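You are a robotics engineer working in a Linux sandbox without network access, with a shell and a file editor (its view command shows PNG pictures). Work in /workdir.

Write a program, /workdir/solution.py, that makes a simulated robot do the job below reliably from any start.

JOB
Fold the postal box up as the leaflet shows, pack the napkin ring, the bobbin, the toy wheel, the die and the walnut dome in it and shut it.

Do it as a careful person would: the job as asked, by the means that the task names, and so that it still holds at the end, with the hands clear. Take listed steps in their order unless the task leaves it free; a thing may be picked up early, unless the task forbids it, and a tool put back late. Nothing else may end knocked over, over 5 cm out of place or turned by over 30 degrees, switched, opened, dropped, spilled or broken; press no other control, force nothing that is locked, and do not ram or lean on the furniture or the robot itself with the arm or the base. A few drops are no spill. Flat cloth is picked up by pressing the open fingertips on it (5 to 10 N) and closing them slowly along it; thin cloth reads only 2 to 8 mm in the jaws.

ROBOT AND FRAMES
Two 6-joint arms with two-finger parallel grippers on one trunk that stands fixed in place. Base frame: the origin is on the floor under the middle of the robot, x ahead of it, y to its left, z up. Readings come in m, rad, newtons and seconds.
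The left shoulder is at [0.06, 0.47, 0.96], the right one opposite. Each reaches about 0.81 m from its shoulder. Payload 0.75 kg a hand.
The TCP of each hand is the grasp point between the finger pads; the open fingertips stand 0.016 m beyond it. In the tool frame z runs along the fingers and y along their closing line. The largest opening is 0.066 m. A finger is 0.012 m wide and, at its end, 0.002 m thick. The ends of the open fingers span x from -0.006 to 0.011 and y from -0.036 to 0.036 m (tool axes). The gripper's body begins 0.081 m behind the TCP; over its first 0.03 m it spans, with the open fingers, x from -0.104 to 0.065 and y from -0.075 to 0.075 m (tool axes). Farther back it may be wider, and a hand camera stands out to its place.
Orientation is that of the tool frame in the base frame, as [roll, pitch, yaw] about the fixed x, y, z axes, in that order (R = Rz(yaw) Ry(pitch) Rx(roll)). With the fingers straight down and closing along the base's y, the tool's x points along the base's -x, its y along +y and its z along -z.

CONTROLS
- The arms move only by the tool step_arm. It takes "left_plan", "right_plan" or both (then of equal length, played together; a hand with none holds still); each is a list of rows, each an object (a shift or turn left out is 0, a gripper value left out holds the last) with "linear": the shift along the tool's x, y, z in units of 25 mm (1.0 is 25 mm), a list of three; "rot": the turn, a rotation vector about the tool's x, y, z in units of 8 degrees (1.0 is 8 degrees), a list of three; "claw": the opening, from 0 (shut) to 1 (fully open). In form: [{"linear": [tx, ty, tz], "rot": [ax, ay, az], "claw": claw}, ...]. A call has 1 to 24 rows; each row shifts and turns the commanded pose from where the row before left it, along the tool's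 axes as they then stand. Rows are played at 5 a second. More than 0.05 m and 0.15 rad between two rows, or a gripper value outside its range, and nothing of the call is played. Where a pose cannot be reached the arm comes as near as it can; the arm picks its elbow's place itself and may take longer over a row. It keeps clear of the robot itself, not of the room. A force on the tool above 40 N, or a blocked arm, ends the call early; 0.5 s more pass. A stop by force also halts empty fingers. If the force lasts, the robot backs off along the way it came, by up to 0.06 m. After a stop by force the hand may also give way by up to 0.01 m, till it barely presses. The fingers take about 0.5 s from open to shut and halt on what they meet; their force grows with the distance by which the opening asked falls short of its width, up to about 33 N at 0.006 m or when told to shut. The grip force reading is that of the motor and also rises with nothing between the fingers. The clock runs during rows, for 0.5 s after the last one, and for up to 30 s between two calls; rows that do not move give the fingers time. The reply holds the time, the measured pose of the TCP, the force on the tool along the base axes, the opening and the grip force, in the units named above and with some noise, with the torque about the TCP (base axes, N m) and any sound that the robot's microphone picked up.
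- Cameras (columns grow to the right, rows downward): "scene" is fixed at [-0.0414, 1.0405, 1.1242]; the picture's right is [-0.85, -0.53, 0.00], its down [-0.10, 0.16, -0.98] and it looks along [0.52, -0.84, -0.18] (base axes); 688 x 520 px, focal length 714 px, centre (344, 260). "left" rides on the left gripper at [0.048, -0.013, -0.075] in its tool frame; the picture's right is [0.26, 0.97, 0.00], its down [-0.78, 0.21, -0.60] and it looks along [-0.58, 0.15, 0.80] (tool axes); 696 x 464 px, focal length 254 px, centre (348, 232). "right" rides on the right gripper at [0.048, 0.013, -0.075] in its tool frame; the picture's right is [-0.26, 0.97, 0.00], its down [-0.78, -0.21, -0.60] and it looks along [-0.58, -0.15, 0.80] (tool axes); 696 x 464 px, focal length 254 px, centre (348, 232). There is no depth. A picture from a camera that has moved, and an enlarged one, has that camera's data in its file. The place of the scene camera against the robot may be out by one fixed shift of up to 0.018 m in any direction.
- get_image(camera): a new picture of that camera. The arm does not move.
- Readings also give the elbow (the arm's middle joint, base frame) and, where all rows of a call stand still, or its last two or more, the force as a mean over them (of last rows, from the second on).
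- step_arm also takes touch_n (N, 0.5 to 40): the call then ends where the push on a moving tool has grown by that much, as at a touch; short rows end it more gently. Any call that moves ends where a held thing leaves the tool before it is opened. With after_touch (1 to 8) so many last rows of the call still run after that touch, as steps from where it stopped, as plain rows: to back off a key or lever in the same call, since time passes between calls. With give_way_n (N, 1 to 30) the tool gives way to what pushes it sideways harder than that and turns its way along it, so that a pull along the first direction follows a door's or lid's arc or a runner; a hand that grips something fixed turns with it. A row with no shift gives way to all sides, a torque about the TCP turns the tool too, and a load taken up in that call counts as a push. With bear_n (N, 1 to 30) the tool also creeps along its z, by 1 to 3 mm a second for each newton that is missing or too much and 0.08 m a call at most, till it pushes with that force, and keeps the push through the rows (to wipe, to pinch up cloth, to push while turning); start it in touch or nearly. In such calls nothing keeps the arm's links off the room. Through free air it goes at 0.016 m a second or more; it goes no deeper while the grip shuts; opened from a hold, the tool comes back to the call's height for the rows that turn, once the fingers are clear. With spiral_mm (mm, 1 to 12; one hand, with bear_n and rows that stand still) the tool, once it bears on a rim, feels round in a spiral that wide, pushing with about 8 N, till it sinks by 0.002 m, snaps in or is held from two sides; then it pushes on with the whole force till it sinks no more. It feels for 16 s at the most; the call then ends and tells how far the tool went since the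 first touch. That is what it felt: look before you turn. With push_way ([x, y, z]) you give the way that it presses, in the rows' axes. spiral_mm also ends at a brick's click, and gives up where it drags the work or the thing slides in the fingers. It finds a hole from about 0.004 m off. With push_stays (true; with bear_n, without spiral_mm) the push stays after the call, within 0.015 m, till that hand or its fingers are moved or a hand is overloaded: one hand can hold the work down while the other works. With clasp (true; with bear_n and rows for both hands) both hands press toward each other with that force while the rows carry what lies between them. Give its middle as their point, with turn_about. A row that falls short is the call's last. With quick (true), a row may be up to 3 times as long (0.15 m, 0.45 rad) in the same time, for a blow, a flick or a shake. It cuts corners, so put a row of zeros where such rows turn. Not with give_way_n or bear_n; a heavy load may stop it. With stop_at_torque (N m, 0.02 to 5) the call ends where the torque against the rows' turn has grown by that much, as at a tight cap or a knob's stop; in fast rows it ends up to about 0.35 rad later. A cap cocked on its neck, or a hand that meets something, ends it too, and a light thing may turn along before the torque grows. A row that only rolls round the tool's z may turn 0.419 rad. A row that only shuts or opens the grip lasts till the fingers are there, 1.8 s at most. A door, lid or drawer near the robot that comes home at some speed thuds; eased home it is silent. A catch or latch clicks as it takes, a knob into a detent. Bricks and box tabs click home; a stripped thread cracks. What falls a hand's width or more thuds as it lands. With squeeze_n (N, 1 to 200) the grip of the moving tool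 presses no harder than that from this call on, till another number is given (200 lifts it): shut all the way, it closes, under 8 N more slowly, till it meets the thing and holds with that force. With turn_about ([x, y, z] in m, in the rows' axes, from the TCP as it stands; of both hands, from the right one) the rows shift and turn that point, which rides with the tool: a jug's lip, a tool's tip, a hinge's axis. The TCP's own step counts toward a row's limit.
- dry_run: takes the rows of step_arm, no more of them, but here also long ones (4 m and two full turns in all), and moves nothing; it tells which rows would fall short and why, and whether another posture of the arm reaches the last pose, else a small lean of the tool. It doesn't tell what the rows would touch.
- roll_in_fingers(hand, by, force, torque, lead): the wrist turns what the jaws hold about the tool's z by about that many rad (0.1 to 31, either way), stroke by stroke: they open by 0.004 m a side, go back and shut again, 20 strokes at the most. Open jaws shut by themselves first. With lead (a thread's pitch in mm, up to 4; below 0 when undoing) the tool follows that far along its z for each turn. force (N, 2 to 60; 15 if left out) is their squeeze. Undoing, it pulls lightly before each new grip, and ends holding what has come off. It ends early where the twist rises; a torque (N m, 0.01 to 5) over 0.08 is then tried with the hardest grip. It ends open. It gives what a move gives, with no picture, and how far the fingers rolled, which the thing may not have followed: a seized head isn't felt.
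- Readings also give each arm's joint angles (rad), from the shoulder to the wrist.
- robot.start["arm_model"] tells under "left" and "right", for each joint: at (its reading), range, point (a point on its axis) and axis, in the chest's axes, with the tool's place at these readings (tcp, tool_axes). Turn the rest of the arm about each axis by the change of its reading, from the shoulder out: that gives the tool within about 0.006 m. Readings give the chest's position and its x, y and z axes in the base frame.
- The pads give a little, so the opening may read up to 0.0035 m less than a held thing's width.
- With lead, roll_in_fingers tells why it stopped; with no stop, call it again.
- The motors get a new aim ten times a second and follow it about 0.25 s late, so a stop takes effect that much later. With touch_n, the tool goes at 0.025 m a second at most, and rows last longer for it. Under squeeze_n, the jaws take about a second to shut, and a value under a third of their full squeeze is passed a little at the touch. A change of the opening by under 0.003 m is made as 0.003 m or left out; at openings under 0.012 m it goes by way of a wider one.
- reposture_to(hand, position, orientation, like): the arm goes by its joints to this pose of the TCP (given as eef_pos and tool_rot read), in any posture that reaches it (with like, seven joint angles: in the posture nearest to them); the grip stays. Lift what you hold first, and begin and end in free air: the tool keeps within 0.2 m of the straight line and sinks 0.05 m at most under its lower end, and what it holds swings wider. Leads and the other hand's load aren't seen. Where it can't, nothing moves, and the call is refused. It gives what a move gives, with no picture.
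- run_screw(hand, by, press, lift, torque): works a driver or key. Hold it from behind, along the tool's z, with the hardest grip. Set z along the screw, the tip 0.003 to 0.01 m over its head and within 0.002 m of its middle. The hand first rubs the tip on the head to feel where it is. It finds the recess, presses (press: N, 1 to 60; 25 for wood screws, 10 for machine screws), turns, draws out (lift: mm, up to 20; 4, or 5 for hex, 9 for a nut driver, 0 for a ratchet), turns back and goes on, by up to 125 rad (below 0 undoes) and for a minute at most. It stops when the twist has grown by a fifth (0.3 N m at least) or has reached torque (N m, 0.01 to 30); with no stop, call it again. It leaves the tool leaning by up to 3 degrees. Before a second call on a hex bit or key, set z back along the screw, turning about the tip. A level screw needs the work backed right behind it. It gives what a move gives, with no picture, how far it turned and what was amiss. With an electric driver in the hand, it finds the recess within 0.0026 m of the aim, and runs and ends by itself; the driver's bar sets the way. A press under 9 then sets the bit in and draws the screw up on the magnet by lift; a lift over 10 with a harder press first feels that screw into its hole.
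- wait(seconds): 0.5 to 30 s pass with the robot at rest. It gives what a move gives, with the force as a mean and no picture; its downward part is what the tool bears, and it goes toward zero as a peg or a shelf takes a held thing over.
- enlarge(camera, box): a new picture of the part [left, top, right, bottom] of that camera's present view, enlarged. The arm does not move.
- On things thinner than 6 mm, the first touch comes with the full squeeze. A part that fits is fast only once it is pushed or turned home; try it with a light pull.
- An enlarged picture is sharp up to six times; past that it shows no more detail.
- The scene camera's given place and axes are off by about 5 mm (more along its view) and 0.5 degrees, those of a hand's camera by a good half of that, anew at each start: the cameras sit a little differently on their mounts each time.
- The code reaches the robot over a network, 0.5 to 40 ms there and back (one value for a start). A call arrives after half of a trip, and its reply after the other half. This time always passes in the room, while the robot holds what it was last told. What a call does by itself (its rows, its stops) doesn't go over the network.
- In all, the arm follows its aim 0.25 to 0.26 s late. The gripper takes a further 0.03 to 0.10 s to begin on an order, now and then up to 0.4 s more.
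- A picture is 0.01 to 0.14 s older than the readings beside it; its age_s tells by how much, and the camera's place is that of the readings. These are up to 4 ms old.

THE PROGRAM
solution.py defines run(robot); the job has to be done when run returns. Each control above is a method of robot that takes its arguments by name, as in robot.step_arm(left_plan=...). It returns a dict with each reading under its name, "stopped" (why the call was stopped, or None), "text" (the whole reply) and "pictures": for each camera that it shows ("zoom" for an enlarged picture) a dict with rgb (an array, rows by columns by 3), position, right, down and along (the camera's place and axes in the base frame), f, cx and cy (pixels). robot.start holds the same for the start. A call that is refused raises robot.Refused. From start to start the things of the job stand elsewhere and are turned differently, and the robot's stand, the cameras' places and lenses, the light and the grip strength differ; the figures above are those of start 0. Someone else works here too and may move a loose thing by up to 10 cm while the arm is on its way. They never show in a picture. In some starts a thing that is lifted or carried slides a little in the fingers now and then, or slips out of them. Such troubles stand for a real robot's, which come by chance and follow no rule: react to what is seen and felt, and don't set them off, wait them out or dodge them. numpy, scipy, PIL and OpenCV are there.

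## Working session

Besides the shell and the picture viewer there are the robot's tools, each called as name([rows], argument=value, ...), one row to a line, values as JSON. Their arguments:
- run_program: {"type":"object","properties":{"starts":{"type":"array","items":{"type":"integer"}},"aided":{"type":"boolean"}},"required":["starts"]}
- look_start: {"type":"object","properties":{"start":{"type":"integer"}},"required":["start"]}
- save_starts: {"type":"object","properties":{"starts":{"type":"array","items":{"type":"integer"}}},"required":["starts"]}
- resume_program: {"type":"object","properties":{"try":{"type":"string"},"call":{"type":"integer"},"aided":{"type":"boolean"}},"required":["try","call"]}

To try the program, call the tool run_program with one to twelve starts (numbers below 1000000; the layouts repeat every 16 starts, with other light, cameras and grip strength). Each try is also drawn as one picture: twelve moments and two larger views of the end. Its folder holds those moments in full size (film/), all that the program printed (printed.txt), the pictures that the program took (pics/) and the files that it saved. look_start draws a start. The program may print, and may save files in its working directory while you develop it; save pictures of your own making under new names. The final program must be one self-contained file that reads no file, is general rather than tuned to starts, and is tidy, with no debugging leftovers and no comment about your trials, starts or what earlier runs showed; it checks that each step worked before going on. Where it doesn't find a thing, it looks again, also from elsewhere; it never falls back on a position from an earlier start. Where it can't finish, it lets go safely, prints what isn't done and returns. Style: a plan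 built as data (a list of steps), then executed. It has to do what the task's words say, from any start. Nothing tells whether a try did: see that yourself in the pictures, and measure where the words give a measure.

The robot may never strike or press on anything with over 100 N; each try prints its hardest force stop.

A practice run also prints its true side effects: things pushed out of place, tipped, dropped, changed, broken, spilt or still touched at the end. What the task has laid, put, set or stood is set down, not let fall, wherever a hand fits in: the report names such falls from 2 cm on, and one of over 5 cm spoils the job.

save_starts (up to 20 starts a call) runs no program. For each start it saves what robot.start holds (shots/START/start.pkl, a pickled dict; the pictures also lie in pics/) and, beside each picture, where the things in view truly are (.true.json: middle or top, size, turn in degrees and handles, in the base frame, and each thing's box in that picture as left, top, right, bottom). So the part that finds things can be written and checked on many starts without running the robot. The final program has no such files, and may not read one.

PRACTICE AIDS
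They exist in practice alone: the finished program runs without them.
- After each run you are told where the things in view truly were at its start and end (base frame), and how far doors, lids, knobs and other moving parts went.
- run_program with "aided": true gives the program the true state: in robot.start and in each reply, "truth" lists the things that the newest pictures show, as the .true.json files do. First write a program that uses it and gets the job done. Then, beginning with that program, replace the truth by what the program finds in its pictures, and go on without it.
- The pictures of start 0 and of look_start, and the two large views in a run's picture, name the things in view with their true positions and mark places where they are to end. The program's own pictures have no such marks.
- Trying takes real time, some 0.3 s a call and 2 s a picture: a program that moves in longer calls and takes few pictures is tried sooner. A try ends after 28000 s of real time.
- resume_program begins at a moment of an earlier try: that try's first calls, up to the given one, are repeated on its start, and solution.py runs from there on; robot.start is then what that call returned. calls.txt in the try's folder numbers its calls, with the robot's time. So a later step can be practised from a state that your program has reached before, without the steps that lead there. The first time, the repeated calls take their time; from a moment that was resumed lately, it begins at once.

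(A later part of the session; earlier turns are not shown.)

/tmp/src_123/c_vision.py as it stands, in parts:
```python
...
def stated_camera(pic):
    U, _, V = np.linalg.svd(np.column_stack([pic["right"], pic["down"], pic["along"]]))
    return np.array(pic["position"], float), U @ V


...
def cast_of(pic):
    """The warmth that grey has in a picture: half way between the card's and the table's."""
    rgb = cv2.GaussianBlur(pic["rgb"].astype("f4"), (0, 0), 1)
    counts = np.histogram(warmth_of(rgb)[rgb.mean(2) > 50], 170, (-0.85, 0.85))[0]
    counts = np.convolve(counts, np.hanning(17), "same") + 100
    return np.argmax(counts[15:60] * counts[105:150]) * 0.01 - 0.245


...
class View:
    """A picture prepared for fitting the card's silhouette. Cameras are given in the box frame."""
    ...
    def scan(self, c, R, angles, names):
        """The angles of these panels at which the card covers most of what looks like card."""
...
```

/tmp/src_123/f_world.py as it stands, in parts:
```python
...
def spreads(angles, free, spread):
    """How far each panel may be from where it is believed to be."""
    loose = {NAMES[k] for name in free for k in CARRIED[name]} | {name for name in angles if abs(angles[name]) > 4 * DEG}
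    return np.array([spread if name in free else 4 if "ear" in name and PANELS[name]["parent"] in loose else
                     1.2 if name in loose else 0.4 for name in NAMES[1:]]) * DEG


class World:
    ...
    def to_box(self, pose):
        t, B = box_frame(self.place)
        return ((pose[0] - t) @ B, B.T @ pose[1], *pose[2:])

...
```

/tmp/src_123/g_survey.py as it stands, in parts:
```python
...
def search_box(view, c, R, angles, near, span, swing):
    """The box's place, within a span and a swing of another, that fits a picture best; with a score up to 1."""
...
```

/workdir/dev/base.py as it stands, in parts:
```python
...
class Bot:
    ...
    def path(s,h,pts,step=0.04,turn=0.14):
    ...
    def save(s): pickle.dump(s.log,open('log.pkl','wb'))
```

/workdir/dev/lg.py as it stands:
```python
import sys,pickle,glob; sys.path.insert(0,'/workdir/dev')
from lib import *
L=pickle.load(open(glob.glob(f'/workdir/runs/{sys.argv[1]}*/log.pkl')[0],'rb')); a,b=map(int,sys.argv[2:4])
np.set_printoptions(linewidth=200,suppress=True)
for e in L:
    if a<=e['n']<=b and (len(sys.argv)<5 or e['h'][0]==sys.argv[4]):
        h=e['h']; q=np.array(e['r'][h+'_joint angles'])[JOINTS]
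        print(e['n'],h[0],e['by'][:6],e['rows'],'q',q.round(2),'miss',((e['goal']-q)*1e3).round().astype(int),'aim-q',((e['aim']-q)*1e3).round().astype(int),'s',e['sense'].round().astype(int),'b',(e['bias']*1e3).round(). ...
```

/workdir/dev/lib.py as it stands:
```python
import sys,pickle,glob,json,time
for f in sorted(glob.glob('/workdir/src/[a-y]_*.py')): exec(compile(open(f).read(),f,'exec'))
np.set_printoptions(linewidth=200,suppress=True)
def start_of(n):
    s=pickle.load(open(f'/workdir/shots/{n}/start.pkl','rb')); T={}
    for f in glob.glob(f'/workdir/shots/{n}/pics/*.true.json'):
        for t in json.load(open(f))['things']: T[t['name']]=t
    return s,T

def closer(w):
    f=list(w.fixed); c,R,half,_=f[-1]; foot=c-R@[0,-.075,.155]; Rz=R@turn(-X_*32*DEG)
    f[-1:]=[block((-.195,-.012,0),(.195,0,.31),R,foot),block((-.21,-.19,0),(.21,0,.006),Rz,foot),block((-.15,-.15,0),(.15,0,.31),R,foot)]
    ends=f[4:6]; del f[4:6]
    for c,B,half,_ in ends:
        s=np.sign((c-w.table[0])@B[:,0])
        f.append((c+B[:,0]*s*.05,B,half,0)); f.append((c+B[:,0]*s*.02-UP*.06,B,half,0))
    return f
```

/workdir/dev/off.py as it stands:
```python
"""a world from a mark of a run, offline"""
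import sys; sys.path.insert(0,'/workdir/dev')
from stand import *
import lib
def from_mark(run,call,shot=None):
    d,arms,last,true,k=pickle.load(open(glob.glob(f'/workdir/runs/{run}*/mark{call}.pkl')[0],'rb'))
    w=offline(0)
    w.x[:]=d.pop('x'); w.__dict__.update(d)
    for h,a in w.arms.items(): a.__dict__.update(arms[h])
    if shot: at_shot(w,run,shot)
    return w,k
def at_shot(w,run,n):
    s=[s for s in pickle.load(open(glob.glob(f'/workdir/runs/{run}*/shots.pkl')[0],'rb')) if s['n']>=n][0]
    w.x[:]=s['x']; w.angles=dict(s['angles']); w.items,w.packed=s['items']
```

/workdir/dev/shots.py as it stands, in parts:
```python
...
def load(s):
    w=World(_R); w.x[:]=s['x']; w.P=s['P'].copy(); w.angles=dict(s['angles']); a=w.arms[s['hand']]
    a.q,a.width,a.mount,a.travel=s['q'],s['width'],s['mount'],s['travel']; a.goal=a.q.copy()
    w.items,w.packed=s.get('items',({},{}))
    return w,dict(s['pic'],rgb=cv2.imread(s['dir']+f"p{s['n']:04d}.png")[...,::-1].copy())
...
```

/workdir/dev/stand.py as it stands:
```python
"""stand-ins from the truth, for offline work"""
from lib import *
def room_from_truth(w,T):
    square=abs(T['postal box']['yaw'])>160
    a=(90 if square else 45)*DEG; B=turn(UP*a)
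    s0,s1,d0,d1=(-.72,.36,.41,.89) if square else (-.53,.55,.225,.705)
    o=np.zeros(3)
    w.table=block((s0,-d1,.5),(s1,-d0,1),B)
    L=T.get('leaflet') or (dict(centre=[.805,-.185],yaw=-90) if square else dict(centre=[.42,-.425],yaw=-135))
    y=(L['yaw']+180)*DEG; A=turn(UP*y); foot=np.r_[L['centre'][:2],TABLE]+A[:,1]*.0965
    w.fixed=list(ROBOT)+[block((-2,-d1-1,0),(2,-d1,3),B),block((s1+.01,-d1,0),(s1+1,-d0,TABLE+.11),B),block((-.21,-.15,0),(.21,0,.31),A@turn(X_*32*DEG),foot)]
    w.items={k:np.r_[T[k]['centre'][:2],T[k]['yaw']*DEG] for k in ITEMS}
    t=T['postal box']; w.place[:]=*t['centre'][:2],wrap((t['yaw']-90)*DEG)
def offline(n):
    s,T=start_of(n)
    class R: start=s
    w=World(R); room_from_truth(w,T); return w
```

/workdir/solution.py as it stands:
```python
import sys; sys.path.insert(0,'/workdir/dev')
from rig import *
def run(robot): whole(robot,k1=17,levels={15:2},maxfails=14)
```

run_program(starts=[110], aided=true)

```text
start 110: the program ran to its end; ended at 1308 s after 682 calls; force stops 0; side effects: none; picture: runs/124_start110/film.png
truly, at the start (base frame, m): postal box middle [0.531, -0.196, 0.741], turned -175.0 degrees; napkin ring middle [0.456, 0.033, 0.754], turned -90.0 degrees; postal box inside top [0.531, -0.197, 0.743], turned -175.0 degrees; bobbin middle [0.549, 0.169, 0.756], turned -86.0 degrees; toy wheel middle [0.604, 0.059, 0.75], turned -82.0 degrees; die middle [0.572, 0.23, 0.755], turned -72.0 degrees; walnut dome middle [0.642, 0.137, 0.754], turned -84.0 degrees; brass corner pin middle [0.347, 0.433, 0.788], turned -90.0 degrees; brass corner pin middle [0.299, 0.433, 0.788], turned -90.0 degrees; brass corner pin middle [0.347, 0.481, 0.788], turned -90.0 degrees; drilled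 pin block middle [0.323, 0.457, 0.758], turned -90.0 degrees; brass corner pin middle [0.299, 0.481, 0.788], turned -90.0 degrees; walnut bay lid middle [0.46, 0.468, 0.756], turned -90.0 degrees; postal box right front ear middle [0.418, -0.095, 0.741], turned to -0.0 degrees (shut 90.0, open 0.0); postal box inner wall middle [0.517, -0.039, 0.741], turned to 0.0 degrees (shut 90.0, open 0.0); pine bay lid middle [0.546, 0.468, 0.756], turned -90.0 degrees
truly, at the end (base frame, m): postal box middle [0.522, -0.114, 0.742], turned 175.0 degrees; napkin ring middle [0.449, 0.296, 0.754], turned -30.0 degrees; postal box inside top [0.522, -0.115, 0.743], turned 175.0 degrees; bobbin middle [0.548, 0.301, 0.756], turned -58.0 degrees; toy wheel middle [0.604, 0.059, 0.75], turned -82.0 degrees; die middle [0.572, 0.23, 0.755], turned -72.0 degrees; walnut dome middle [0.642, 0.137, 0.754], turned -84.0 degrees; brass corner pin middle [0.299, 0.481, 0.788], turned -90.0 degrees; brass corner pin middle [0.299, 0.433, 0.788], turned -90.0 degrees; brass corner pin middle [0.347, 0.481, 0.788], turned -90.0 degrees; brass corner pin middle [0.347, 0.433, 0.788], turned -90.0 degrees; drilled pin block middle [0.323, 0.457, 0.758], turned -90.0 degrees; cross divider middle [0.28, 0.602, 0.771], turned -90.0 degrees; cross divider middle [0.328, 0.602, 0.771], turned -90.0 degrees; cross divider middle [0.376, 0.602, 0.771], turned -90.0 degrees; small slotted board middle [0.328, 0.603, 0.749], turned -90.0 degrees
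truly, parts that move: postal box right front ear turns from 90 (shut) to 0 (open) degrees: -0 at the start, -37.7 to 172 on the way, 89.5 at the end; postal box inner wall turns from 90 (shut) to 0 (open) degrees: 0 at the start, 0 to 154.6 on the way, 98.3 at the end; postal box right back ear turns from 90 (shut) to 0 (open) degrees: 0 at the start, -38 to 170.5 on the way, 89.3 at the end; postal box right side turns from 90 (shut) to 0 (open) degrees: 0 at the start, 0 to 151.9 on the way, 88.8 at the end; postal box front wall turns from 90 (shut) to 0 (open) degrees: -0 at the start, -2.3 to 90.7 on the way, 89.4 at the end; postal box back wall turns from 90 (shut) to 0 (open) degrees: -0 at the start, -0.3 to 1.4 on the way, -0.1 at the end; postal box left side turns from 90 (shut) to 0 (open) degrees: 0 at the start, 0 to 151.8 on the way, 88.8 at the end; postal box left back ear turns from 90 (shut) to 0 (open) degrees: 0 at the start, -39.3 to 170 on the way, 79.8 at the end
```

```bash
cd /workdir; cp /tmp/sol_123.py solution.py; awk '/\[15\]/{f=1} f' runs/124_start110/out.txt | cut -c1-220 | head -120
```

```text
MARK 604 1171s 622s  [15] fold the right lid wing to 50 degrees
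  route from [0.008 0.482] 94 -> here right cost 0.31 score 0.99 {'most': 39} (-1, 10)
  607 look r n 73 good 1.00 dx [-0.1  0.3  0.2] err [1.2 2.2] -0.0 {'right lid wing': (1, 0)}
 611 touch: r tips [-236.3 51.  1.1] [-236.1 116.3 -5.8] lag [ 0.2 -0.5 2.1] F [-1. 0. 6.] w 65.7/66.0 sq 0
 614 down: r tips [-236.5 51.6 0.9] [-236.7 114.1 -5.3] lag [ 0.4 -1.1 2.2] F [-0. 4. 23.] w 62.8/61.6 sq 0
 616 pry -0 59.4: r tips [-236.6 52.4 0.8] [-237. 111.8 0.2] lag [ 0.5 -0. 2.5] F [-1. 11. 24.] w 59.4/50.0 sq 14
   T 617 {right lid wing: 10, box: (0.48, 0.01, 94.0, 0)}
 618 pry 11 57.5: r tips [-236.7 52.3 1.2] [-237.1 108.6 12.1] lag [0.7 0.1 2.5] F [-1. 11. 25.] w 57.4/50.0 sq 14
   T 619 {right lid wing: 30}
 620 pry 20 54.6: r tips [-236.9 52.4 1.5] [-237.2 103.3 20.2] lag [0.9 0.2 2.5] F [-2. 9. 27.] w 54.2/46.9 sq 10
   T 621 {right lid wing: 47}
 622 pry 29 50.4: r tips [-236.8 52.2 1.7] [-237.2 96.3 26.1] lag [0.9 0.2 2.6] F [-2. 9. 27.] w 50.4/43.8 sq 6
   T 623 {right lid wing: 62}
 624 pry 38 45.7: r tips [-236.8 52.1 2.1] [-236.8 88. 30. ] lag [0.8 0.3 2.5] F [-3. 10. 29.] w 45.4/39.7 sq 6
   T 625 {right lid wing: 78}
 626 roll 39 108 29.8: r tips [-236.8 52.6 2.5] [-236.5 85.2 30.3] lag [ 0.5 -4.3 -2.1] F [-7. 17. 29.] w 42.8/29.8 sq 10
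   T 627 {right lid wing: 81}
   T 633 {right lid wing: 42, box: (0.486, 0.014, 94.0, 0)}
  doubt 2.5  633 look r n 305 good 0.96 dx [-0.4  9.4  0. ] err [1.9 2.6] 0.8 {'right lid wing': (42, 42)}
  route from [0.011 0.488] 95 -> [-0.135  0.53 ] 80 right cost 0.10 score 1.20 {'most': 44} (1, 0)
  route from [0.011 0.488] 95 -> [-0.135  0.53 ] 80 right cost 0.10 score 1.20 {'most': 44} (1, 0)
  636 look r n 114 good 0.84 dx [-1.1  0.1  0.1] err [2.  3.3] 0.7 
 641 drag: r tips [-66. 10.4 2.2] [-109.6 -25.6 2.2] lag [-2.1 -0.7 0.5] F [ 9. -5. 12.] w 56.5/56.0 sq 0
 642 drag: r tips [-111.  1.9 2.1] [-157.4 -30.3 2.1] lag [-2.4 -1.3 0.7] F [ 9. -4. 13.] w 56.5/56.0 sq 0
 643 drag: r tips [-158.9 -8.4 1.8] [-207.8 -36.4 1.9] lag [ 0.4 -0.3 0.9] F [ 8. -3. 13.] w 56.4/56.0 sq 0
   T 646 {right back ear: 89, left back ear: 80, box: (0.518, -0.115, 85.0, 0)}
  doubt 0.8  646 look r n 204 good 0.96 dx [-3.5 -5.   0.2] err [3.5 4. ] 0.0 
  649 look: no fit
  items die 3.3 0.92 [-2.5 -1. ] wal 3.6 0.90 [ 0. -1.] bob 6.8 0.77 [-2. -1.] nap 7.4 0.80 [-3.  -1.5]
  653 look r n 273 good 0.99 dx [ 0.  -0.2  0.1] err [3.6 3.9] 0.2 
  items toy 2.5 0.93 [-0.6  0.1] die 3.3 0.92 [-2.6 -0.9] wal 3.6 0.90 [-0.1 -0.9] bob 6.8 0.77 [-2.1 -0.9] nap 7.4 0.80 [-3.1 -1.4]
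  route from [-0.117  0.52 ] 85 -> here right cost 0.06 score 1.24 {'most': 44} (1, -10)
  657 look r n 231 good 1.00 dx [ 0.8 -0.8  0.4] err [3.2 3.5] 0.2 {'right lid wing': (40, 42)}
 661 touch: r tips [-211. 107.5 -1.6] [-211.1 44.1 1.6] lag [0.1 0.3 0.7] F [-0. 0. 6.] w 63.5/66.0 sq 0
 663 down: r tips [-211.4 107.6 -1.6] [-211.1 44.  1.4] lag [ 0.2 -0.1 0.9] F [-1. 3. 17.] w 63.7/63.5 sq 1
 664 roll 14 67 51.0: r tips [-211.6 94. 14.2] [-211.3 44.2 1.8] lag [ 0.3 -0. 1. ] F [-1. 3. 19.] w 51.3/51.0 sq 1
   T 665 {right lid wing: 70}
 666 roll 31 93 42.5: r tips [-211.6 80.4 24. ] [-211.6 44.1 2.3] lag [0.6 0.2 1.1] F [ 0. 4. 20.] w 42.3/42.5 sq 0
   T 667 {right lid wing: 97}
 668 roll 44 120 30.2: r tips [-211.6 66.1 22.6] [-211.7 45.4 2.3] lag [ 0.5 -0.6 2. ] F [-1. 3. 18.] w 29.0/30.2 sq 0
   T 669 {right lid wing: 124}
 670 roll 44 140 20.2: r tips [-211.8 60.7 14. ] [-212. 48.4 1.8] lag [ 0.8 -2.7 3.1] F [-2. 3. 31.] w 17.4/20.2 sq 0
   T 671 {right lid wing: 143}
 672 roll 34 160 12.5: r tips [-211.8 58.1 8.5] [-211.8 48.7 1.9] lag [ 0.7 -3.8 2. ] F [-1. 4. 23.] w 11.4/12.5 sq 0
   T 673 {right lid wing: 159}
 674 roll 0 180 8.8: r tips [-210.2 51.2 3.8] [-210.2 37.8 3.8] lag [-0.7 4.3 -1.6] F [ 0. 2. 16.] w 13.4/8.8 sq 12
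   T 675 {right lid wing: 172, left lid wing: 1, box: (0.522, -0.114, 85.0, 0)}
   T 681 {right lid wing: 96}
  doubt 2.0  681 look r n 266 good 0.99 dx [-0.8  4.5  0.2] err [1.7 3.2] 0.6 {'right lid wing': (101, 96)}
MARK 681 1304s 693s  [16] fold the right lid wing to 88 degrees
MARK 681 1304s 693s  [17] end
```

```bash
cd /workdir; python - <<'E'
from PIL import Image, ImageDraw
n=[623,625,627,667]
ims=[Image.open(f'runs/124_start110/p{k:04d}.png').convert('RGB') for k in n]
W,H=ims[0].size
m=Image.new('RGB',(W*2,H*2))
for i,im in enumerate(ims):
    ImageDraw.Draw(im).text((5,5),str(n[i]),fill='red'); m.paste(im,((i%2)*W,(i//2)*H))
m.save('/tmp/m110.png')
E
python dev/lg.py 124_start110 620 632 r; grep -h -A22 "fold the right lid wing to 50" runs/12[01]_start{78,94}/out.txt runs/116_start62/out.txt | grep -E "route|roll|doubt" | cut -c1-200
```

```text
620 r pry 3 q [0.44 0.75 1.49 0.31 1.22 1.84] miss [ 1 -7  3  0  3 14] aim-q [-10  44  -1 -12  -7  20] s [-1  1 -1  1  1  1] b [0 0 1] F [-9 -3 27]
622 r pry 3 q [0.41 0.86 1.3  0.33 1.44 1.86] miss [ 0 -5  1  2  5 12] aim-q [-10  47  -2 -14 -12  23] s [-1  1 -1  1  1  1] b [0 0 1] F [-9 -3 27]
624 r pry 3 q [0.39 0.99 1.1  0.37 1.66 1.9 ] miss [ 3 -4 -3 -1 10  8] aim-q [ -6  48  -9 -21 -11  26] s [-1  1 -1  1  1  1] b [0 0 1] F [-10  -4  29]
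626 r press 5 q [0.39 1.03 1.03 0.37 1.73 1.92] miss [  0  -2   0  -6 -20  -7] aim-q [ -2  37 -11 -15 -30  14] s [-1  1 -1  1  1  1] b [0 0 1] F [-16  -8  29]
628 r press 4 q [0.39 1.   1.08 0.37 1.67 1.92] miss [  1 -14  20  -3   9 -12] aim-q [  3 -16  12 -10 -18  -2] s [ 1 -1  1  0 -1 -1] b [0 0 1] F [ 4  2 12]
629 r press 2 q [0.39 1.   1.08 0.37 1.68 1.92] miss [-2 -8  4 -6  8 -9] aim-q [ -1  16   4 -11  -5  -4] s [ 0  1 -1  0  1  1] b [0 0 1] F [-2 -1 18]
630 r move 10 q [0.5  0.44 1.8  0.21 0.86 1.9 ] miss [ 1 -5 11  0 -7  3] aim-q [  3 -46  13  -3 -11   6] s [ 1 -1  1 -1 -1  1] b [0 0 0] F [ 5  3 -1]
631 r swing 19 q [ 0.67  0.06  2.17 -0.08  0.44  0.6 ] miss [ 1 -3  4  2  1  1] aim-q [  3 -36   5   0  -2  -1] s [ 1 -1  1 -1 -1 -1] b [0 0 0] F [ 4  3 -2]
632 r swing 2 q [ 0.68  0.05  2.18 -0.08  0.44  0.58] miss [ 1 -4  6  2 -5 -4] aim-q [  3 -38   7   0  -8  -6] s [ 1 -1  1 -1 -1 -1] b [0 0 0] F [ 4  3 -2]
  route from [0.051 0.486] 100 -> [-0.044  0.489] 91 right cost 0.06 score 1.05 {'most': 44} (-1, 10)
  doubt 0.8  687 look r n 208 good 0.92 dx [-10.6  -3.4   0.1] err [-0.3  1.6] 0.8 
  route from [-0.032  0.484] 94 -> here right cost 0.21 score 1.09 {'most': 39} (1, -10)
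 704 roll 37 95 37.0: r tips [-210.7 86.4 30.6] [-211.4 51.7 3. ] lag [ 0.3 -2.8 -1. ] F [-3. 10. 29.] w 44.3/37.0 sq 10
  doubt 2.2  709 look r n 355 good 0.89 dx [-3.1  0.3  0.2] err [2.4 3.1] 0.2 {'right lid wing': (40, 41)}
  route from [-0.031  0.487] 93 -> here right cost 0.21 score 1.09 {'most': 39} (-1, 10)
  route from [0.017 0.49 ] 92 -> [-0.095  0.542] 80 right cost 0.06 score 1.24 {'most': 44} (1, -10)
  route from [0.017 0.49 ] 92 -> [-0.095  0.542] 80 right cost 0.06 score 1.24 {'most': 44} (1, -10)
  doubt 0.8  626 look r n 194 good 1.00 dx [-6.5  0.1  0.3] err [1.  4.3] 0.5 
  route from [-0.08   0.533] 85 -> here right cost 0.14 score 1.16 {'most': 39} (-1, 0)
  doubt 3.1  653 look r n 284 good 0.98 dx [ 1.2 -0.5 -0.5] err [2.5 3.2] 0.9 {'right lid wing': (21, 22)}
  route from [0.026 0.485] 92 -> here right cost 0.31 score 0.82 {'most': 39} (-1, 10)
 634 roll 39 108 30.6: r tips [-233.9 50.7 2.8] [-233.9 83.4 30. ] lag [-1.8 -3.1 -1.9] F [-8. 16. 29.] w 42.5/30.6 sq 12
  doubt 2.4  639 look r n 253 good 1.00 dx [ 0.3 12.9 -0.4] err [0.9 1.7] 0.9 {'right lid wing': (38, 39)}
  route from [0.028 0.496] 93 -> [-0.108  0.531] 80 right cost 0.00 score 1.18 {'most': 44} (1, 0)
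  route from [0.028 0.496] 93 -> [-0.108  0.531] 80 right cost 0.00 score 1.18 {'most': 44} (1, 0)
  doubt 0.8  651 look r n 176 good 0.93 dx [-10.5  -6.3   0.1] err [2.7 3.6] 0.4 
```

View /tmp/m110.png

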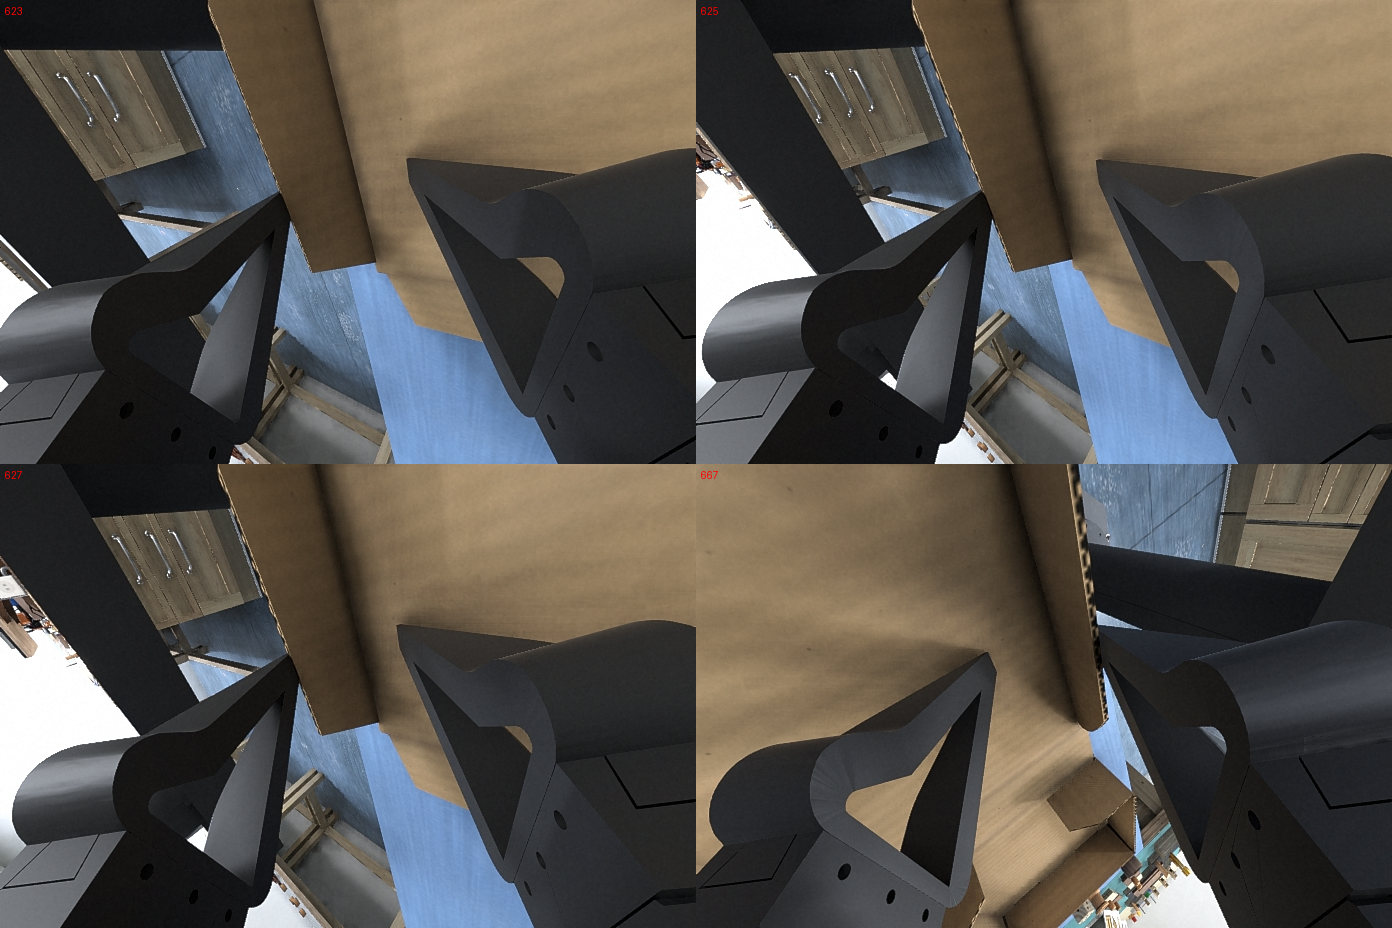

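```bash
cd /workdir; cat > /tmp/f.py <<'E'
import sys; sys.path.insert(0,'/workdir/dev')
from off import *
w,k=from_mark('124_start110',604)
place=np.array([0.502,-0.072,87*DEG])
for n in (671,675,679,683,703,706,709,726,729,746,748,764,766,782,802,820,838):
    f=glob.glob(f'/workdir/runs/123_start110/pics/{n}_right.png')
    if not f: continue
    pic={k:(np.array(v) if isinstance(v,list) else v) for k,v in json.load(open(f[0][:-3]+'json')).items()}
    pic['rgb']=cv2.imread(f[0])[...,::-1].copy(); pic['cast']=cast_of(pic)
    v=View(pic); c,R=stated_camera(pic); ang={**w.angles,'right lid wing':30*DEG}
    s,pl=search_box(v,c,R,ang,place,0.1,15)
    w.place[:]=pl; cam=w.to_box((c,R))
    prior=np.diag(np.r_[[8*MM]*3,[3*DEG]*3,spreads(ang,['right lid wing'],20)]**2)
    fit=v.fit(*cam,ang,prior)
    if fit:
        ang=v.scan(fit['c'],fit['R'],fit['angles'],['right lid wing']); fit=v.fit(fit['c'],fit['R'],ang,prior)
    print(n,round(s,2),pl.round(3),fit and (fit['sound'],fit['count'],round(fit['angles']['right lid wing']/DEG)))
E
timeout 200 python /tmp/f.py; for r in 120_start78 121_start78 121_start94 116_start62 115_start46; do echo $r; awk '/\[15\]/{f=1} /\[21\]/{f=0} f' runs/$r/out.txt | grep -E "MARK|here|roll|doubt.*wing|doubt.*flap" | cut -c1-150; done
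```

```text
671 0.47 [ 0.504 -0.064  1.518] (np.True_, 188, 3)
679 0.72 [ 0.504 -0.072  1.466] (np.True_, 203, 5)
683 0.6 [ 0.512 -0.084  1.466] (np.True_, 219, 1)
703 0.63 [ 0.516 -0.064  1.518] (np.True_, 310, 11)
706 0.41 [ 0.516 -0.064  1.518] (np.True_, 180, 40)
709 0.6 [ 0.508 -0.088  1.518] (np.True_, 216, 38)
726 0.57 [ 0.504 -0.088  1.466] (np.True_, 224, 4)
729 0.6 [ 0.508 -0.088  1.518] (np.True_, 218, 38)
746 0.59 [ 0.516 -0.064  1.466] (np.True_, 297, 20)
748 0.6 [ 0.504 -0.088  1.518] (np.True_, 219, 38)
764 0.61 [ 0.512 -0.064  1.466] (np.True_, 305, 22)
766 0.6 [ 0.504 -0.092  1.518] (np.True_, 217, 38)
782 0.62 [ 0.512 -0.06   1.466] (np.True_, 307, 23)
802 0.66 [ 0.512 -0.064  1.466] (np.True_, 321, 22)
820 0.64 [ 0.5   -0.088  1.466] (np.True_, 287, 17)
838 0.69 [ 0.5   -0.068  1.518] (np.True_, 282, 40)
120_start78
121_start78
MARK 674 1380s 1192s  [15] fold the right lid wing to 50 degrees
  route from [-0.032  0.484] 94 -> here right cost 0.21 score 1.09 {'most': 39} (1, -10)
 704 roll 37 95 37.0: r tips [-210.7 86.4 30.6] [-211.4 51.7 3. ] lag [ 0.3 -2.8 -1. ] F [-3. 10. 29.] w 44.3/37.0 sq 10
  doubt 2.2  709 look r n 355 good 0.89 dx [-3.1  0.3  0.2] err [2.4 3.1] 0.2 {'right lid wing': (40, 41)}
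  route from [-0.031  0.487] 93 -> here right cost 0.21 score 1.09 {'most': 39} (-1, 10)
 719 roll 14 68 51.2: r tips [-210.9 42.7 1.7] [-211. 92.9 14.7] lag [0.4 0.3 1. ] F [-0. 3. 19.] w 51.8/51.2 sq 3
 720 roll 31 96 41.8: r tips [-211. 42.8 2.3] [-211.3 78.2 23.5] lag [0.6 0.6 1.4] F [ 1. 2. 21.] w 41.3/41.8 sq 0
 721 roll 39 124 27.5: r tips [-211.3 44.2 2.2] [-211.3 65.3 19.5] lag [ 0.8 -0.8 1.6] F [ 1. 2. 21.] w 27.3/27.5 sq 0
 722 roll 34 152 16.8: r tips [-211.7 45.3 2.1] [-211.7 57.4 10.3] lag [ 1.1 -1.1 2.1] F [ 0. -1. 24.] w 14.6/16.8 sq 0
 723 roll 0 180 11.3: r tips [-211.4 42.9 3.7] [-211.3 57.5 3.9] lag [ 0.9 -1.1 -1.5] F [-2. 3. 22.] w 14.6/11.3 sq 10
  doubt 2.9  728 look r n 112 good 0.96 dx [-1.1  3.3 -0.2] err [3.  1.9] 0.1 {'right lid wing': (95, 94)}
MARK 728 1481s 1259s  [16] fold the right lid wing to 88 degrees
MARK 728 1481s 1259s  [17] fold the left lid wing to 50 degrees
  route from [-0.03   0.491] 93 -> here right cost 0.71 score 0.59 {'most': 39} (1, 30)
  doubt 4.0  747 look r n 204 good 0.96 dx [ 2.4 -5.   0.2] err [4.3 2.5] -0.7 {'left lid wing': (31, 31)}
  route from [-0.03  0.49] 92 -> here right cost 0.18 score 0.69 {'most': 39} (-1, 0)
 761 roll 18 70 46.7: r tips [-211.2 -46.8 0.9] [-211.4 -91.7 15. ] lag [ 0.2 -0.8 1.1] F [ 1. -7. 20.] w 47.0/46.7 sq 0
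 762 roll 33 98 37.0: r tips [-211.2 -46.6 1.5] [-211.8 -78.2 21.5] lag [ 0.6 -1. 0.8] F [ 4. -7. 21.] w 37.5/37.0 sq 0
 763 roll 39 125 23.0: r tips [-210.9 -47.1 1.6] [-211.1 -64.3 15.5] lag [ 0.2 -1.2 1.2] F [ 1. -6. 19.] w 22.1/23.0 sq 0
 764 roll 39 153 13.3: r tips [-210.9 -48.2 1.7] [-210.9 -57.2 9. ] lag [ 0. -0.4 1.4] F [ 1. -9. 17.] w 11.6/13.3 sq 0
 765 roll 0 180 6.6: r tips [-210. -42.2 3.6] [-209.9 -53.8 3.5] lag [-1. -3.2 -2.5] F [-4. 9. 20.] w 11.6/6.6 sq 12
  doubt 2.3  771 look r n 284 good 0.98 dx [-2.3  2.3  0.3] err [2.3 3.7] 0.5 {'left lid wing': (103, 102)}
MARK 771 1571s 1309s  [18] fold the left lid wing to 88 degrees
MARK 771 1571s 1310s  [19] fold the lid flap to 25 degrees
  route from [-0.028  0.49 ] 93 -> here right cost 0.00 score 1.30 {'most': 44} (-1, 0)
 788 roll 44 105 33.9: r tips [-267.8 -0.8 2.4] [-298.4 -0.7 33. ] lag [ 5.3 0.4 -1.7] F [-12. 7. 29.] w 43.2/33.9 sq 10
  doubt 4.1  793 look r n 170 good 1.00 dx [-3.2 -0.1 -0. ] err [0.5 2.2] 0.8 {'lid flap': (43, 42)}
MARK 793 1614s 1330s  [20] fold the lid flap to 50 degrees
  route from [-0.026  0.488] 93 -> here right cost 0.00 score 1.30 {'most': 44} (-1, 0)
 801 roll 11 62 53.7: r tips [-257.3 1.9 0.8] [-310.1 2. 10.4] lag [-0.2 0.3 1.1] F [-1. 4. 21.] w 53.7/53.7 sq 2
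 802 roll 24 80 48.9: r tips [-257.5 1.9 1.2] [-302.5 1.9 20.9] lag [0.1 0.4 1.1] F [-4. 4. 22.] w 49.1/48.9 sq 0
 803 roll 34 95 44.1: r tips [-257.4 1.7 1.6] [-294.7 1.8 26.4] lag [0.3 0.4 0.9] F [-4. 3. 21.] w 44.8/44.1 sq 0
 804 roll 44 109 38.3: r tips [-257.7 1.9 1.9] [-283.9 1.9 26.9] lag [-0.4 0.4 1.8] F [-5. 2. 18.] w 36.2/38.3 sq 0
  doubt 4.4  809 look r n 179 good 0.98 dx [-1.1 -0.   0.1] err [0.1 2.3] 0.8 {'lid flap': (58, 58)}
121_start94
MARK 610 1198s 1048s  [15] fold the right lid wing to 50 degrees
  route from [-0.08   0.533] 85 -> here right cost 0.14 score 1.16 {'most': 39} (-1, 0)
  doubt 3.1  653 look r n 284 good 0.98 dx [ 1.2 -0.5 -0.5] err [2.5 3.2] 0.9 {'right lid wing': (21, 22)}
  route from [-0.081  0.533] 85 -> here right cost 0.14 score 1.16 {'most': 39} (-1, 0)
 667 roll 27 83 41.6: r tips [-211.9 51.7 0.9] [-212. 89.6 20.5] lag [ 0.4 -1.6 1. ] F [-2. 4. 21.] w 42.7/41.6 sq 2
 668 roll 39 109 30.8: r tips [-211.8 51.9 1.1] [-211.8 74.6 19.3] lag [ 0.1 -1.1 2.1] F [-2. 7. 22.] w 29.1/30.8 sq 0
 669 roll 39 135 18.3: r tips [-211.5 51.6 0.9] [-211.5 65.7 12.5] lag [-0.2 -1.2 1.8] F [-4. 13. 22.] w 18.2/18.3 sq 0
  doubt 2.8  674 look r n 178 good 1.00 dx [-0.1  2.4  0.1] err [1.6 3.1] 0.8 {'right lid wing': (70, 70)}
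MARK 674 1324s 1128s  [16] fold the right lid wing to 88 degrees
  route from [-0.081  0.535] 85 -> here right cost 0.00 score 1.30 {'most': 35} (1, 0)
 684 roll 27 97 41.7: r tips [-211.6 78.2 19.4] [-211.3 41.5 1. ] lag [-0. -0.1 1.1] F [-2. 4. 20.] w 41.1/41.7 sq 0
 685 roll 35 125 28.8: r tips [-211.6 66.1 17.4] [-211.5 43.5 1.4] lag [ 0. -1.8 1.2] F [-0. 3. 19.] w 27.8/28.8 sq 0
 686 roll 29 153 18.6: r tips [-211.3 58.7 9.3] [-211.2 43.9 0.9] lag [-0.3 -1.8 1.5] F [ 1. 0. 21.] w 17.0/18.6 sq 0
 687 roll 9 174 13.9: r tips [-211.3 56.8 2.7] [-211.4 42.4 0.4] lag [-0. -1.5 0.8] F [ 1. -0. 18.] w 14.6/13.9 sq 1
  doubt 2.1  692 look r n 279 good 1.00 dx [-0.8  2.5  0.1] err [1.2 2.7] 0.8 {'right lid wing': (92, 91)}
MARK 692 1356s 1149s  [17] fold the left lid wing to 50 degrees
  route from [-0.08   0.537] 85 -> here right cost 0.14 score 0.88 {'most': 39} (-1, 0)
  doubt 4.9  710 look r n 237 good 0.95 dx [-0.1 -3.8  0.3] err [1.3 3.4] 0.4 {'left lid wing': (36, 36)}
  route from [-0.08   0.535] 84 -> here right cost 0.16 score 1.02 {'most': 39} (-1, 0)
 719 roll 13 63 50.2: r tips [-210.6 -46.1 0.4] [-210.7 -97.1 11.8] lag [-0.3 0.8 1.5] F [ 0. -2. 21.] w 52.3/50.2 sq 5
 720 roll 29 91 41.3: r tips [-210.6 -46.1 1. ] [-210.8 -83.6 21.2] lag [-0.1 0.3 1.3] F [ 4. -5. 22.] w 42.6/41.3 sq 0
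 721 roll 39 118 28.3: r tips [-210.2 -46.6 1.2] [-210.2 -67.9 18.4] lag [-0.6 -0.2 2. ] F [ 3. -5. 21.] w 27.4/28.3 sq 0
 722 roll 39 139 19.5: r tips [-210.6 -46.3 1.5] [-210.5 -61. 13.5] lag [-0.3 -0.4 1.6] F [ 4. -8. 17.] w 19.0/19.5 sq 0
 723 roll 34 159 11.9: r tips [-210.8 -45.8 1.1] [-210.7 -54.  6.6] lag [-0.2 -1.6 2.2] F [ 3. -6. 26.] w 9.9/11.9 sq 0
 724 roll 0 180 8.4: r tips [-210.8 -41.5 3.2] [-210.8 -54.1 3.1] lag [-0.2 -2.8 -1.7] F [-4. 10. 19.] w 12.6/8.4 sq 12
  doubt 2.6  730 look r n 287 good 0.97 dx [-0.5  0.9  0. ] err [1.3 4.6] 0.0 {'left lid wing': (103, 102)}
MARK 730 1429s 1197s  [18] fold the left lid wing to 88 degrees
MARK 730 1429s 1197s  [19] fold the lid flap to 25 degrees
  route from [-0.08   0.537] 84 -> here right cost 0.00 score 1.30 {'most': 44} (-1, 0)
 748 roll 44 105 33.1: r tips [-267.7 0.8 1.8] [-298.4 0.8 32.5] lag [ 4.2 -0.1 -1.6] F [-9. 5. 29.] w 43.4/33.1 sq 11
  doubt 4.2  753 look r n 148 good 0.99 dx [-9.1  2.6  0.2] err [-0.3  3. ] 0.3 {'lid flap': (45, 42)}
MARK 753 1471s 1220s  [20] fold the lid flap to 50 degrees
  route from [-0.071  0.539] 84 -> here right cost 0.00 score 1.30 {'most': 44} (-1, 0)
 762 roll 11 63 54.0: r tips [-257.4 0.9 0.4] [-310.7 1.5 10. ] lag [ 0.9 -0.2 0.8] F [-2. 5. 18.] w 54.2/54.0 sq 0
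 763 roll 24 81 49.5: r tips [-257.2 1.1 0.5] [-303.6 1.5 20.7] lag [ 1.2 -0.2 1. ] F [-4. 4. 21.] w 50.6/49.5 sq 0
 764 roll 34 95 44.7: r tips [-257.5 0.9 1.2] [-294.6 1.1 25.7] lag [0.9 0.1 1. ] F [-5. 4. 20.] w 44.5/44.7 sq 0
 765 roll 44 109 39.0: r tips [-257.3 0.9 1.3] [-283.9 0.9 26.5] lag [-0. 0.1 1.9] F [-3. 1. 21.] w 36.6/39.0 sq 0
  doubt 4.7  770 look r n 173 good 1.00 dx [-0.8 -0.4  0.1] err [0.6 4. ] 1.0 {'lid flap': (58, 58)}
116_start62
MARK 616 1195s 939s  [15] fold the right lid wing to 50 degrees
  route from [0.026 0.485] 92 -> here right cost 0.31 score 0.82 {'most': 39} (-1, 10)
 634 roll 39 108 30.6: r tips [-233.9 50.7 2.8] [-233.9 83.4 30. ] lag [-1.8 -3.1 -1.9] F [-8. 16. 29.] w 42.5/30.6 sq 12
  doubt 2.4  639 look r n 253 good 1.00 dx [ 0.3 12.9 -0.4] err [0.9 1.7] 0.9 {'right lid wing': (38, 39)}
  route from [-0.082  0.511] 86 -> here right cost 0.06 score 1.24 {'most': 44} (1, -10)
 667 roll 14 63 50.9: r tips [-210.1 95. 14.9] [-209.9 45.4 2.6] lag [0.4 0.4 0.4] F [ 0. 3. 18.] w 51.1/50.9 sq 2
 668 roll 30 91 42.2: r tips [-210.2 82.9 24.7] [-210.1 45.2 2.9] lag [0.4 0. 0.5] F [-1. 3. 22.] w 43.6/42.2 sq 0
 669 roll 44 118 30.1: r tips [-210. 67.5 23.7] [-210.2 46.5 3.4] lag [ 0.5 -0.4 1. ] F [-1. 4. 22.] w 29.2/30.1 sq 0
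 670 roll 44 139 19.7: r tips [-210.1 59.9 16.3] [-210.2 46.7 3.5] lag [ 0.5 -0.3 1.1] F [-0. -1. 22.] w 18.4/19.7 sq 0
 671 roll 35 159 12.0: r tips [-210.1 56.2 9.5] [-210.2 47.1 3. ] lag [ 0.5 -0.7 1.2] F [ 1. -3. 21.] w 11.2/12.0 sq 0
 672 roll 0 180 8.0: r tips [-210. 56.2 5.1] [-210. 43.6 5.1] lag [ 0.4 -0.1 -2.6] F [-1. 1. 23.] w 12.6/8.0 sq 13
  doubt 2.2  677 look r n 278 good 0.94 dx [-0.4 -1.1  0.4] err [2.  3.9] 0.0 {'right lid wing': (97, 96)}
MARK 677 1322s 1016s  [16] fold the right lid wing to 88 degrees
MARK 677 1322s 1016s  [17] fold the left lid wing to 50 degrees
  route from [-0.083  0.511] 86 -> here right cost 0.21 score 1.09 {'most': 39} (-1, 10)
  doubt 4.6  695 look r n 338 good 0.99 dx [-0.9 -2.7 -0. ] err [2.3 2.8] -0.3 {'left lid wing': (14, None)}
  route from [-0.083  0.51 ] 86 -> here right cost 0.22 score 1.08 {'most': 39} (-1, 10)
 710 roll 35 94 36.2: r tips [-213.3 -53.3 3.5] [-212.9 -85.4 26. ] lag [ 0.7 1.7 -0.2] F [ 2. -12. 17.] w 39.2/36.2 sq 8
 711 roll 39 115 25.8: r tips [-213.2 -51.8 3. ] [-213.1 -71.5 18.8] lag [ 0.7 -0.9 1.5] F [ 2. -10. 18.] w 25.2/25.8 sq 0
 712 roll 39 135 16.9: r tips [-213.2 -51.9 3. ] [-213.1 -64.2 12.9] lag [ 0.7 -1.1 1.7] F [ 2. -8. 20.] w 15.8/16.9 sq 0
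  doubt 2.6  718 look r n 182 good 0.95 dx [  1.  -13.7   0.3] err [2.4 2.4] 0.5 {'left lid wing': (63, 62)}
MARK 718 1396s 1055s  [18] fold the left lid wing to 88 degrees
  route from [-0.082  0.503] 84 -> here right cost 0.06 score 1.24 {'most': 35} (-1, 10)
 727 roll 22 91 44.6: r tips [-211.4 -39.5 2.4] [-211.5 -80.7 18.7] lag [-0.3 -0.8 1.7] F [ 0. -2. 19.] w 44.3/44.6 sq 0
 728 roll 35 119 32.2: r tips [-211.1 -41.  2.8] [-211.1 -66.4 20.5] lag [-0.8 0.3 1.9] F [ 1. -3. 20.] w 31.0/32.2 sq 0
 729 roll 31 146 21.5: r tips [-211. -41.2 3. ] [-210.8 -59. 14. ] lag [-1. 0.5 1.3] F [-2. -1. 20.] w 20.9/21.5 sq 0
 730 roll 9 174 14.5: r tips [-211.3 -40.8 2.1] [-211.2 -56.8 4.6] lag [-0.7 1.1 1.1] F [-1. 0. 15.] w 16.2/14.5 sq 0
  doubt 2.5  736 look r n 272 good 0.97 dx [-1.  -2.9  0.5] err [1.7 3.6] 0.2 {'left lid wing': (91, 90)}
MARK 736 1428s 1072s  [19] fold the lid flap to 25 degrees
  route from [-0.081  0.5  ] 84 -> here right cost 0.00 score 1.30 {'most': 44} (-1, 0)
 754 roll 44 105 33.0: r tips [-268.  0.9 3. ] [-298.1 1. 33.5] lag [ 4.5 0.1 -2. ] F [-10. 5. 29.] w 42.8/33.0 sq 10
  doubt 4.3  759 look r n 157 good 0.95 dx [-1.6 -0.7 -0.1] err [1.5 0.8] 0.4 {'lid flap': (45, 42)}
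MARK 759 1470s 1095s  [20] fold the lid flap to 50 degrees
  route from [-0.08   0.498] 84 -> here right cost 0.00 score 1.30 {'most': 44} (-1, 0)
 768 roll 11 63 54.9: r tips [-255.6 0.3 1.3] [-309.  0.8 11.6] lag [-0.5 -0.1 1.1] F [-2. 4. 21.] w 54.4/54.9 sq 2
 769 roll 24 81 50.3: r tips [-256.  0.2 1.7] [-301.8 0.6 21.8] lag [ 0.4 -0.1 1.4] F [-2. 1. 21.] w 50.0/50.3 sq 0
 770 roll 34 95 45.5: r tips [-255.8 0.1 2. ] [-293.7 0.4 27.6] lag [0.3 0. 1.2] F [-3. 2. 21.] w 45.7/45.5 sq 0
 771 roll 44 109 39.7: r tips [-256.3 0.2 2.4] [-283.9 0.2 29.3] lag [0.2 0.1 1.6] F [-3. 1. 22.] w 38.5/39.7 sq 0
  doubt 4.3  776 look r n 155 good 0.97 dx [-0.5  0.1  0. ] err [0.3 3.2] 0.7 {'lid flap': (60, 58)}
115_start46
MARK 647 1278s 990s  [15] fold the right lid wing to 50 degrees
  route from [0.028 0.489] 93 -> here right cost 0.35 score 0.95 {'most': 34} (1, -10)
 666 roll 34 94 36.7: r tips [-209.9 91.5 29.7] [-210.6 54.2 3.2] lag [-0.1 -5.3 -1.6] F [-6. 14. 30.] w 45.8/36.7 sq 10
  doubt 2.5  671 look r n 292 good 0.88 dx [-2.6 10.   0.3] err [1.  4.2] 0.4 {'right lid wing': (38, 39)}
  route from [0.03 0.5 ] 92 -> here right cost 0.45 score 0.85 {'most': 34} (-1, 10)
 681 roll 12 65 50.0: r tips [-235.7 45.3 2.1] [-235.7 95.9 13.5] lag [-0.1 -0.8 0.4] F [ 0. 3. 19.] w 51.9/50.0 sq 5
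 682 roll 27 92 41.1: r tips [-235.8 46.3 2.4] [-236.1 82.5 21. ] lag [ 0.2 -0.9 1.1] F [ 0. 3. 19.] w 40.7/41.1 sq 0
 683 roll 34 119 27.3: r tips [-236. 48.3 2.3] [-236. 70.1 17.4] lag [ 0.2 -2.5 1.5] F [-2. 9. 20.] w 26.5/27.3 sq 0
 684 roll 34 140 20.5: r tips [-236.3 48.7 2.4] [-236.2 65.6 14.1] lag [ 0.4 -3.2 1.2] F [-2. 12. 22.] w 20.6/20.5 sq 0
 685 roll 30 160 12.9: r tips [-235.8 47.5 2.3] [-235.7 57.2 8.2] lag [-0. -1.4 1.6] F [-1. 2. 21.] w 11.3/12.9 sq 0
 686 roll 0 180 9.6: r tips [-235.6 39.8 4.1] [-235.4 54.4 4. ] lag [-0. 2.9 -1.7] F [ 2. 1. 17.] w 14.7/9.6 sq 13
  doubt 2.7  692 look r n 221 good 0.99 dx [-0.3  3.8  0. ] err [1.6 2.6] 0.3 {'right lid wing': (97, 96)}
MARK 692 1366s 1039s  [16] fold the right lid wing to 88 degrees
MARK 692 1366s 1039s  [17] fold the left lid wing to 50 degrees
  route from [-0.02   0.487] 91 -> here right cost 0.16 score 0.86 {'most': 39} (-1, 0)
  doubt 4.3  724 look r n 289 good 0.95 dx [ 1.  -2.2  0.3] err [0.9 2.7] 0.2 {'left lid wing': (24, 23)}
  route from [-0.021  0.486] 91 -> here right cost 0.18 score 1.07 {'most': 39} (-1, 0)
 738 roll 24 77 44.2: r tips [-210.4 -49.1 1.7] [-210.6 -90.4 19.9] lag [0.5 0. 1.1] F [ 4. -9. 19.] w 45.1/44.2 sq 1
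 739 roll 33 96 36.7: r tips [-210.3 -49.1 2.1] [-210.7 -81. 22.7] lag [0.4 0.2 0.9] F [ 4. -11. 20.] w 38.0/36.7 sq 0
 740 roll 39 116 27.2: r tips [-210.4 -48.5 2.3] [-210.2 -68.2 18. ] lag [ 0.3 -1.7 1.9] F [ 3. -10. 21.] w 25.2/27.2 sq 0
 741 roll 39 135 18.6: r tips [-210.1 -49.  2.3] [-210.1 -62.4 13. ] lag [-0. -1. 1.7] F [ 1. -5. 18.] w 17.2/18.6 sq 0
  doubt 2.7  747 look r n 261 good 0.98 dx [ 1.3 -1.2 -0. ] err [0.9 1.7] -0.0 {'left lid wing': (73, 72)}
MARK 747 1462s 1097s  [18] fold the left lid wing to 88 degrees
  route from [-0.022  0.486] 91 -> here right cost 0.00 score 1.24 {'most': 35} (-1, 0)
 757 roll 29 100 41.1: r tips [-211.3 -40.8 1.7] [-211.8 -75.9 20.6] lag [ 0.4 -0.6 1.4] F [ 3. -5. 20.] w 39.9/41.1 sq 0
 758 roll 35 127 28.3: r tips [-211.1 -40.7 2.1] [-211.2 -63.6 18. ] lag [-0.1 -0.3 1. ] F [ 2. -5. 15.] w 27.9/28.3 sq 0
 759 roll 28 153 18.6: r tips [-211.5 -39.8 1.7] [-211.3 -55.4 10. ] lag [ 0.1 -1.6 1.2] F [-2. 3. 24.] w 17.6/18.6 sq 0
 760 roll 9 174 14.0: r tips [-211. -40.2 1.4] [-211. -55.4 3.7] lag [-0.2 -0.2 0.4] F [-3. 6. 16.] w 15.3/14.0 sq 0
  doubt 2.4  766 look r n 159 good 0.99 dx [-0.3 -2.8  0.1] err [0.4 2.8] 1.0 {'left lid wing': (92, 92)}
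MARK 766 1495s 1117s  [19] fold the lid flap to 25 degrees
  route from [-0.022  0.483] 91 -> here right cost 0.00 score 1.30 {'most': 44} (-1, 0)
 782 roll 43 105 34.2: r tips [-270.2 2.2 2.8] [-300.8 2.5 32.7] lag [ 7.3 0.9 -2.2] F [-12. 5. 28.] w 42.8/34.2 sq 11
  doubt 4.3  787 look r n 139 good 0.99 dx [-4.   0.9  0.2] err [-0.9  3. ] 1.2 {'lid flap': (43, 40)}
MARK 787 1534s 1139s  [20] fold the lid flap to 50 degrees
  route from [-0.018  0.482] 91 -> here right cost 0.00 score 1.30 {'most': 44} (-1, 0)
 796 roll 11 61 54.6: r tips [-257.3 -0.2 1. ] [-311.  0.4 10.5] lag [ 0.5 -0.1 0.2] F [-1. 2. 20.] w 54.6/54.6 sq 0
 797 roll 24 80 49.8: r tips [-257.2 -0.2 1.6] [-303.8 0.2 21.7] lag [ 1. 0.1 -0.1] F [-3. 2. 18.] w 50.8/49.8 sq 0
 798 roll 34 94 44.8: r tips [-257.4 -0.3 2. ] [-295.2 0.1 27.1] lag [ 0.9 0.1 -0.3] F [-2. -0. 20.] w 45.4/44.8 sq 0
 799 roll 44 109 38.8: r tips [-257.6 0.  2.5] [-284.5 0.1 28. ] lag [0.3 0. 0.4] F [-3. 0. 19.] w 37.0/38.8 sq 0
  doubt 4.5  804 look r n 170 good 0.99 dx [-0.9 -0.3  0.1] err [-0.9  2.9] 1.1 {'lid flap': (58, 57)}
```

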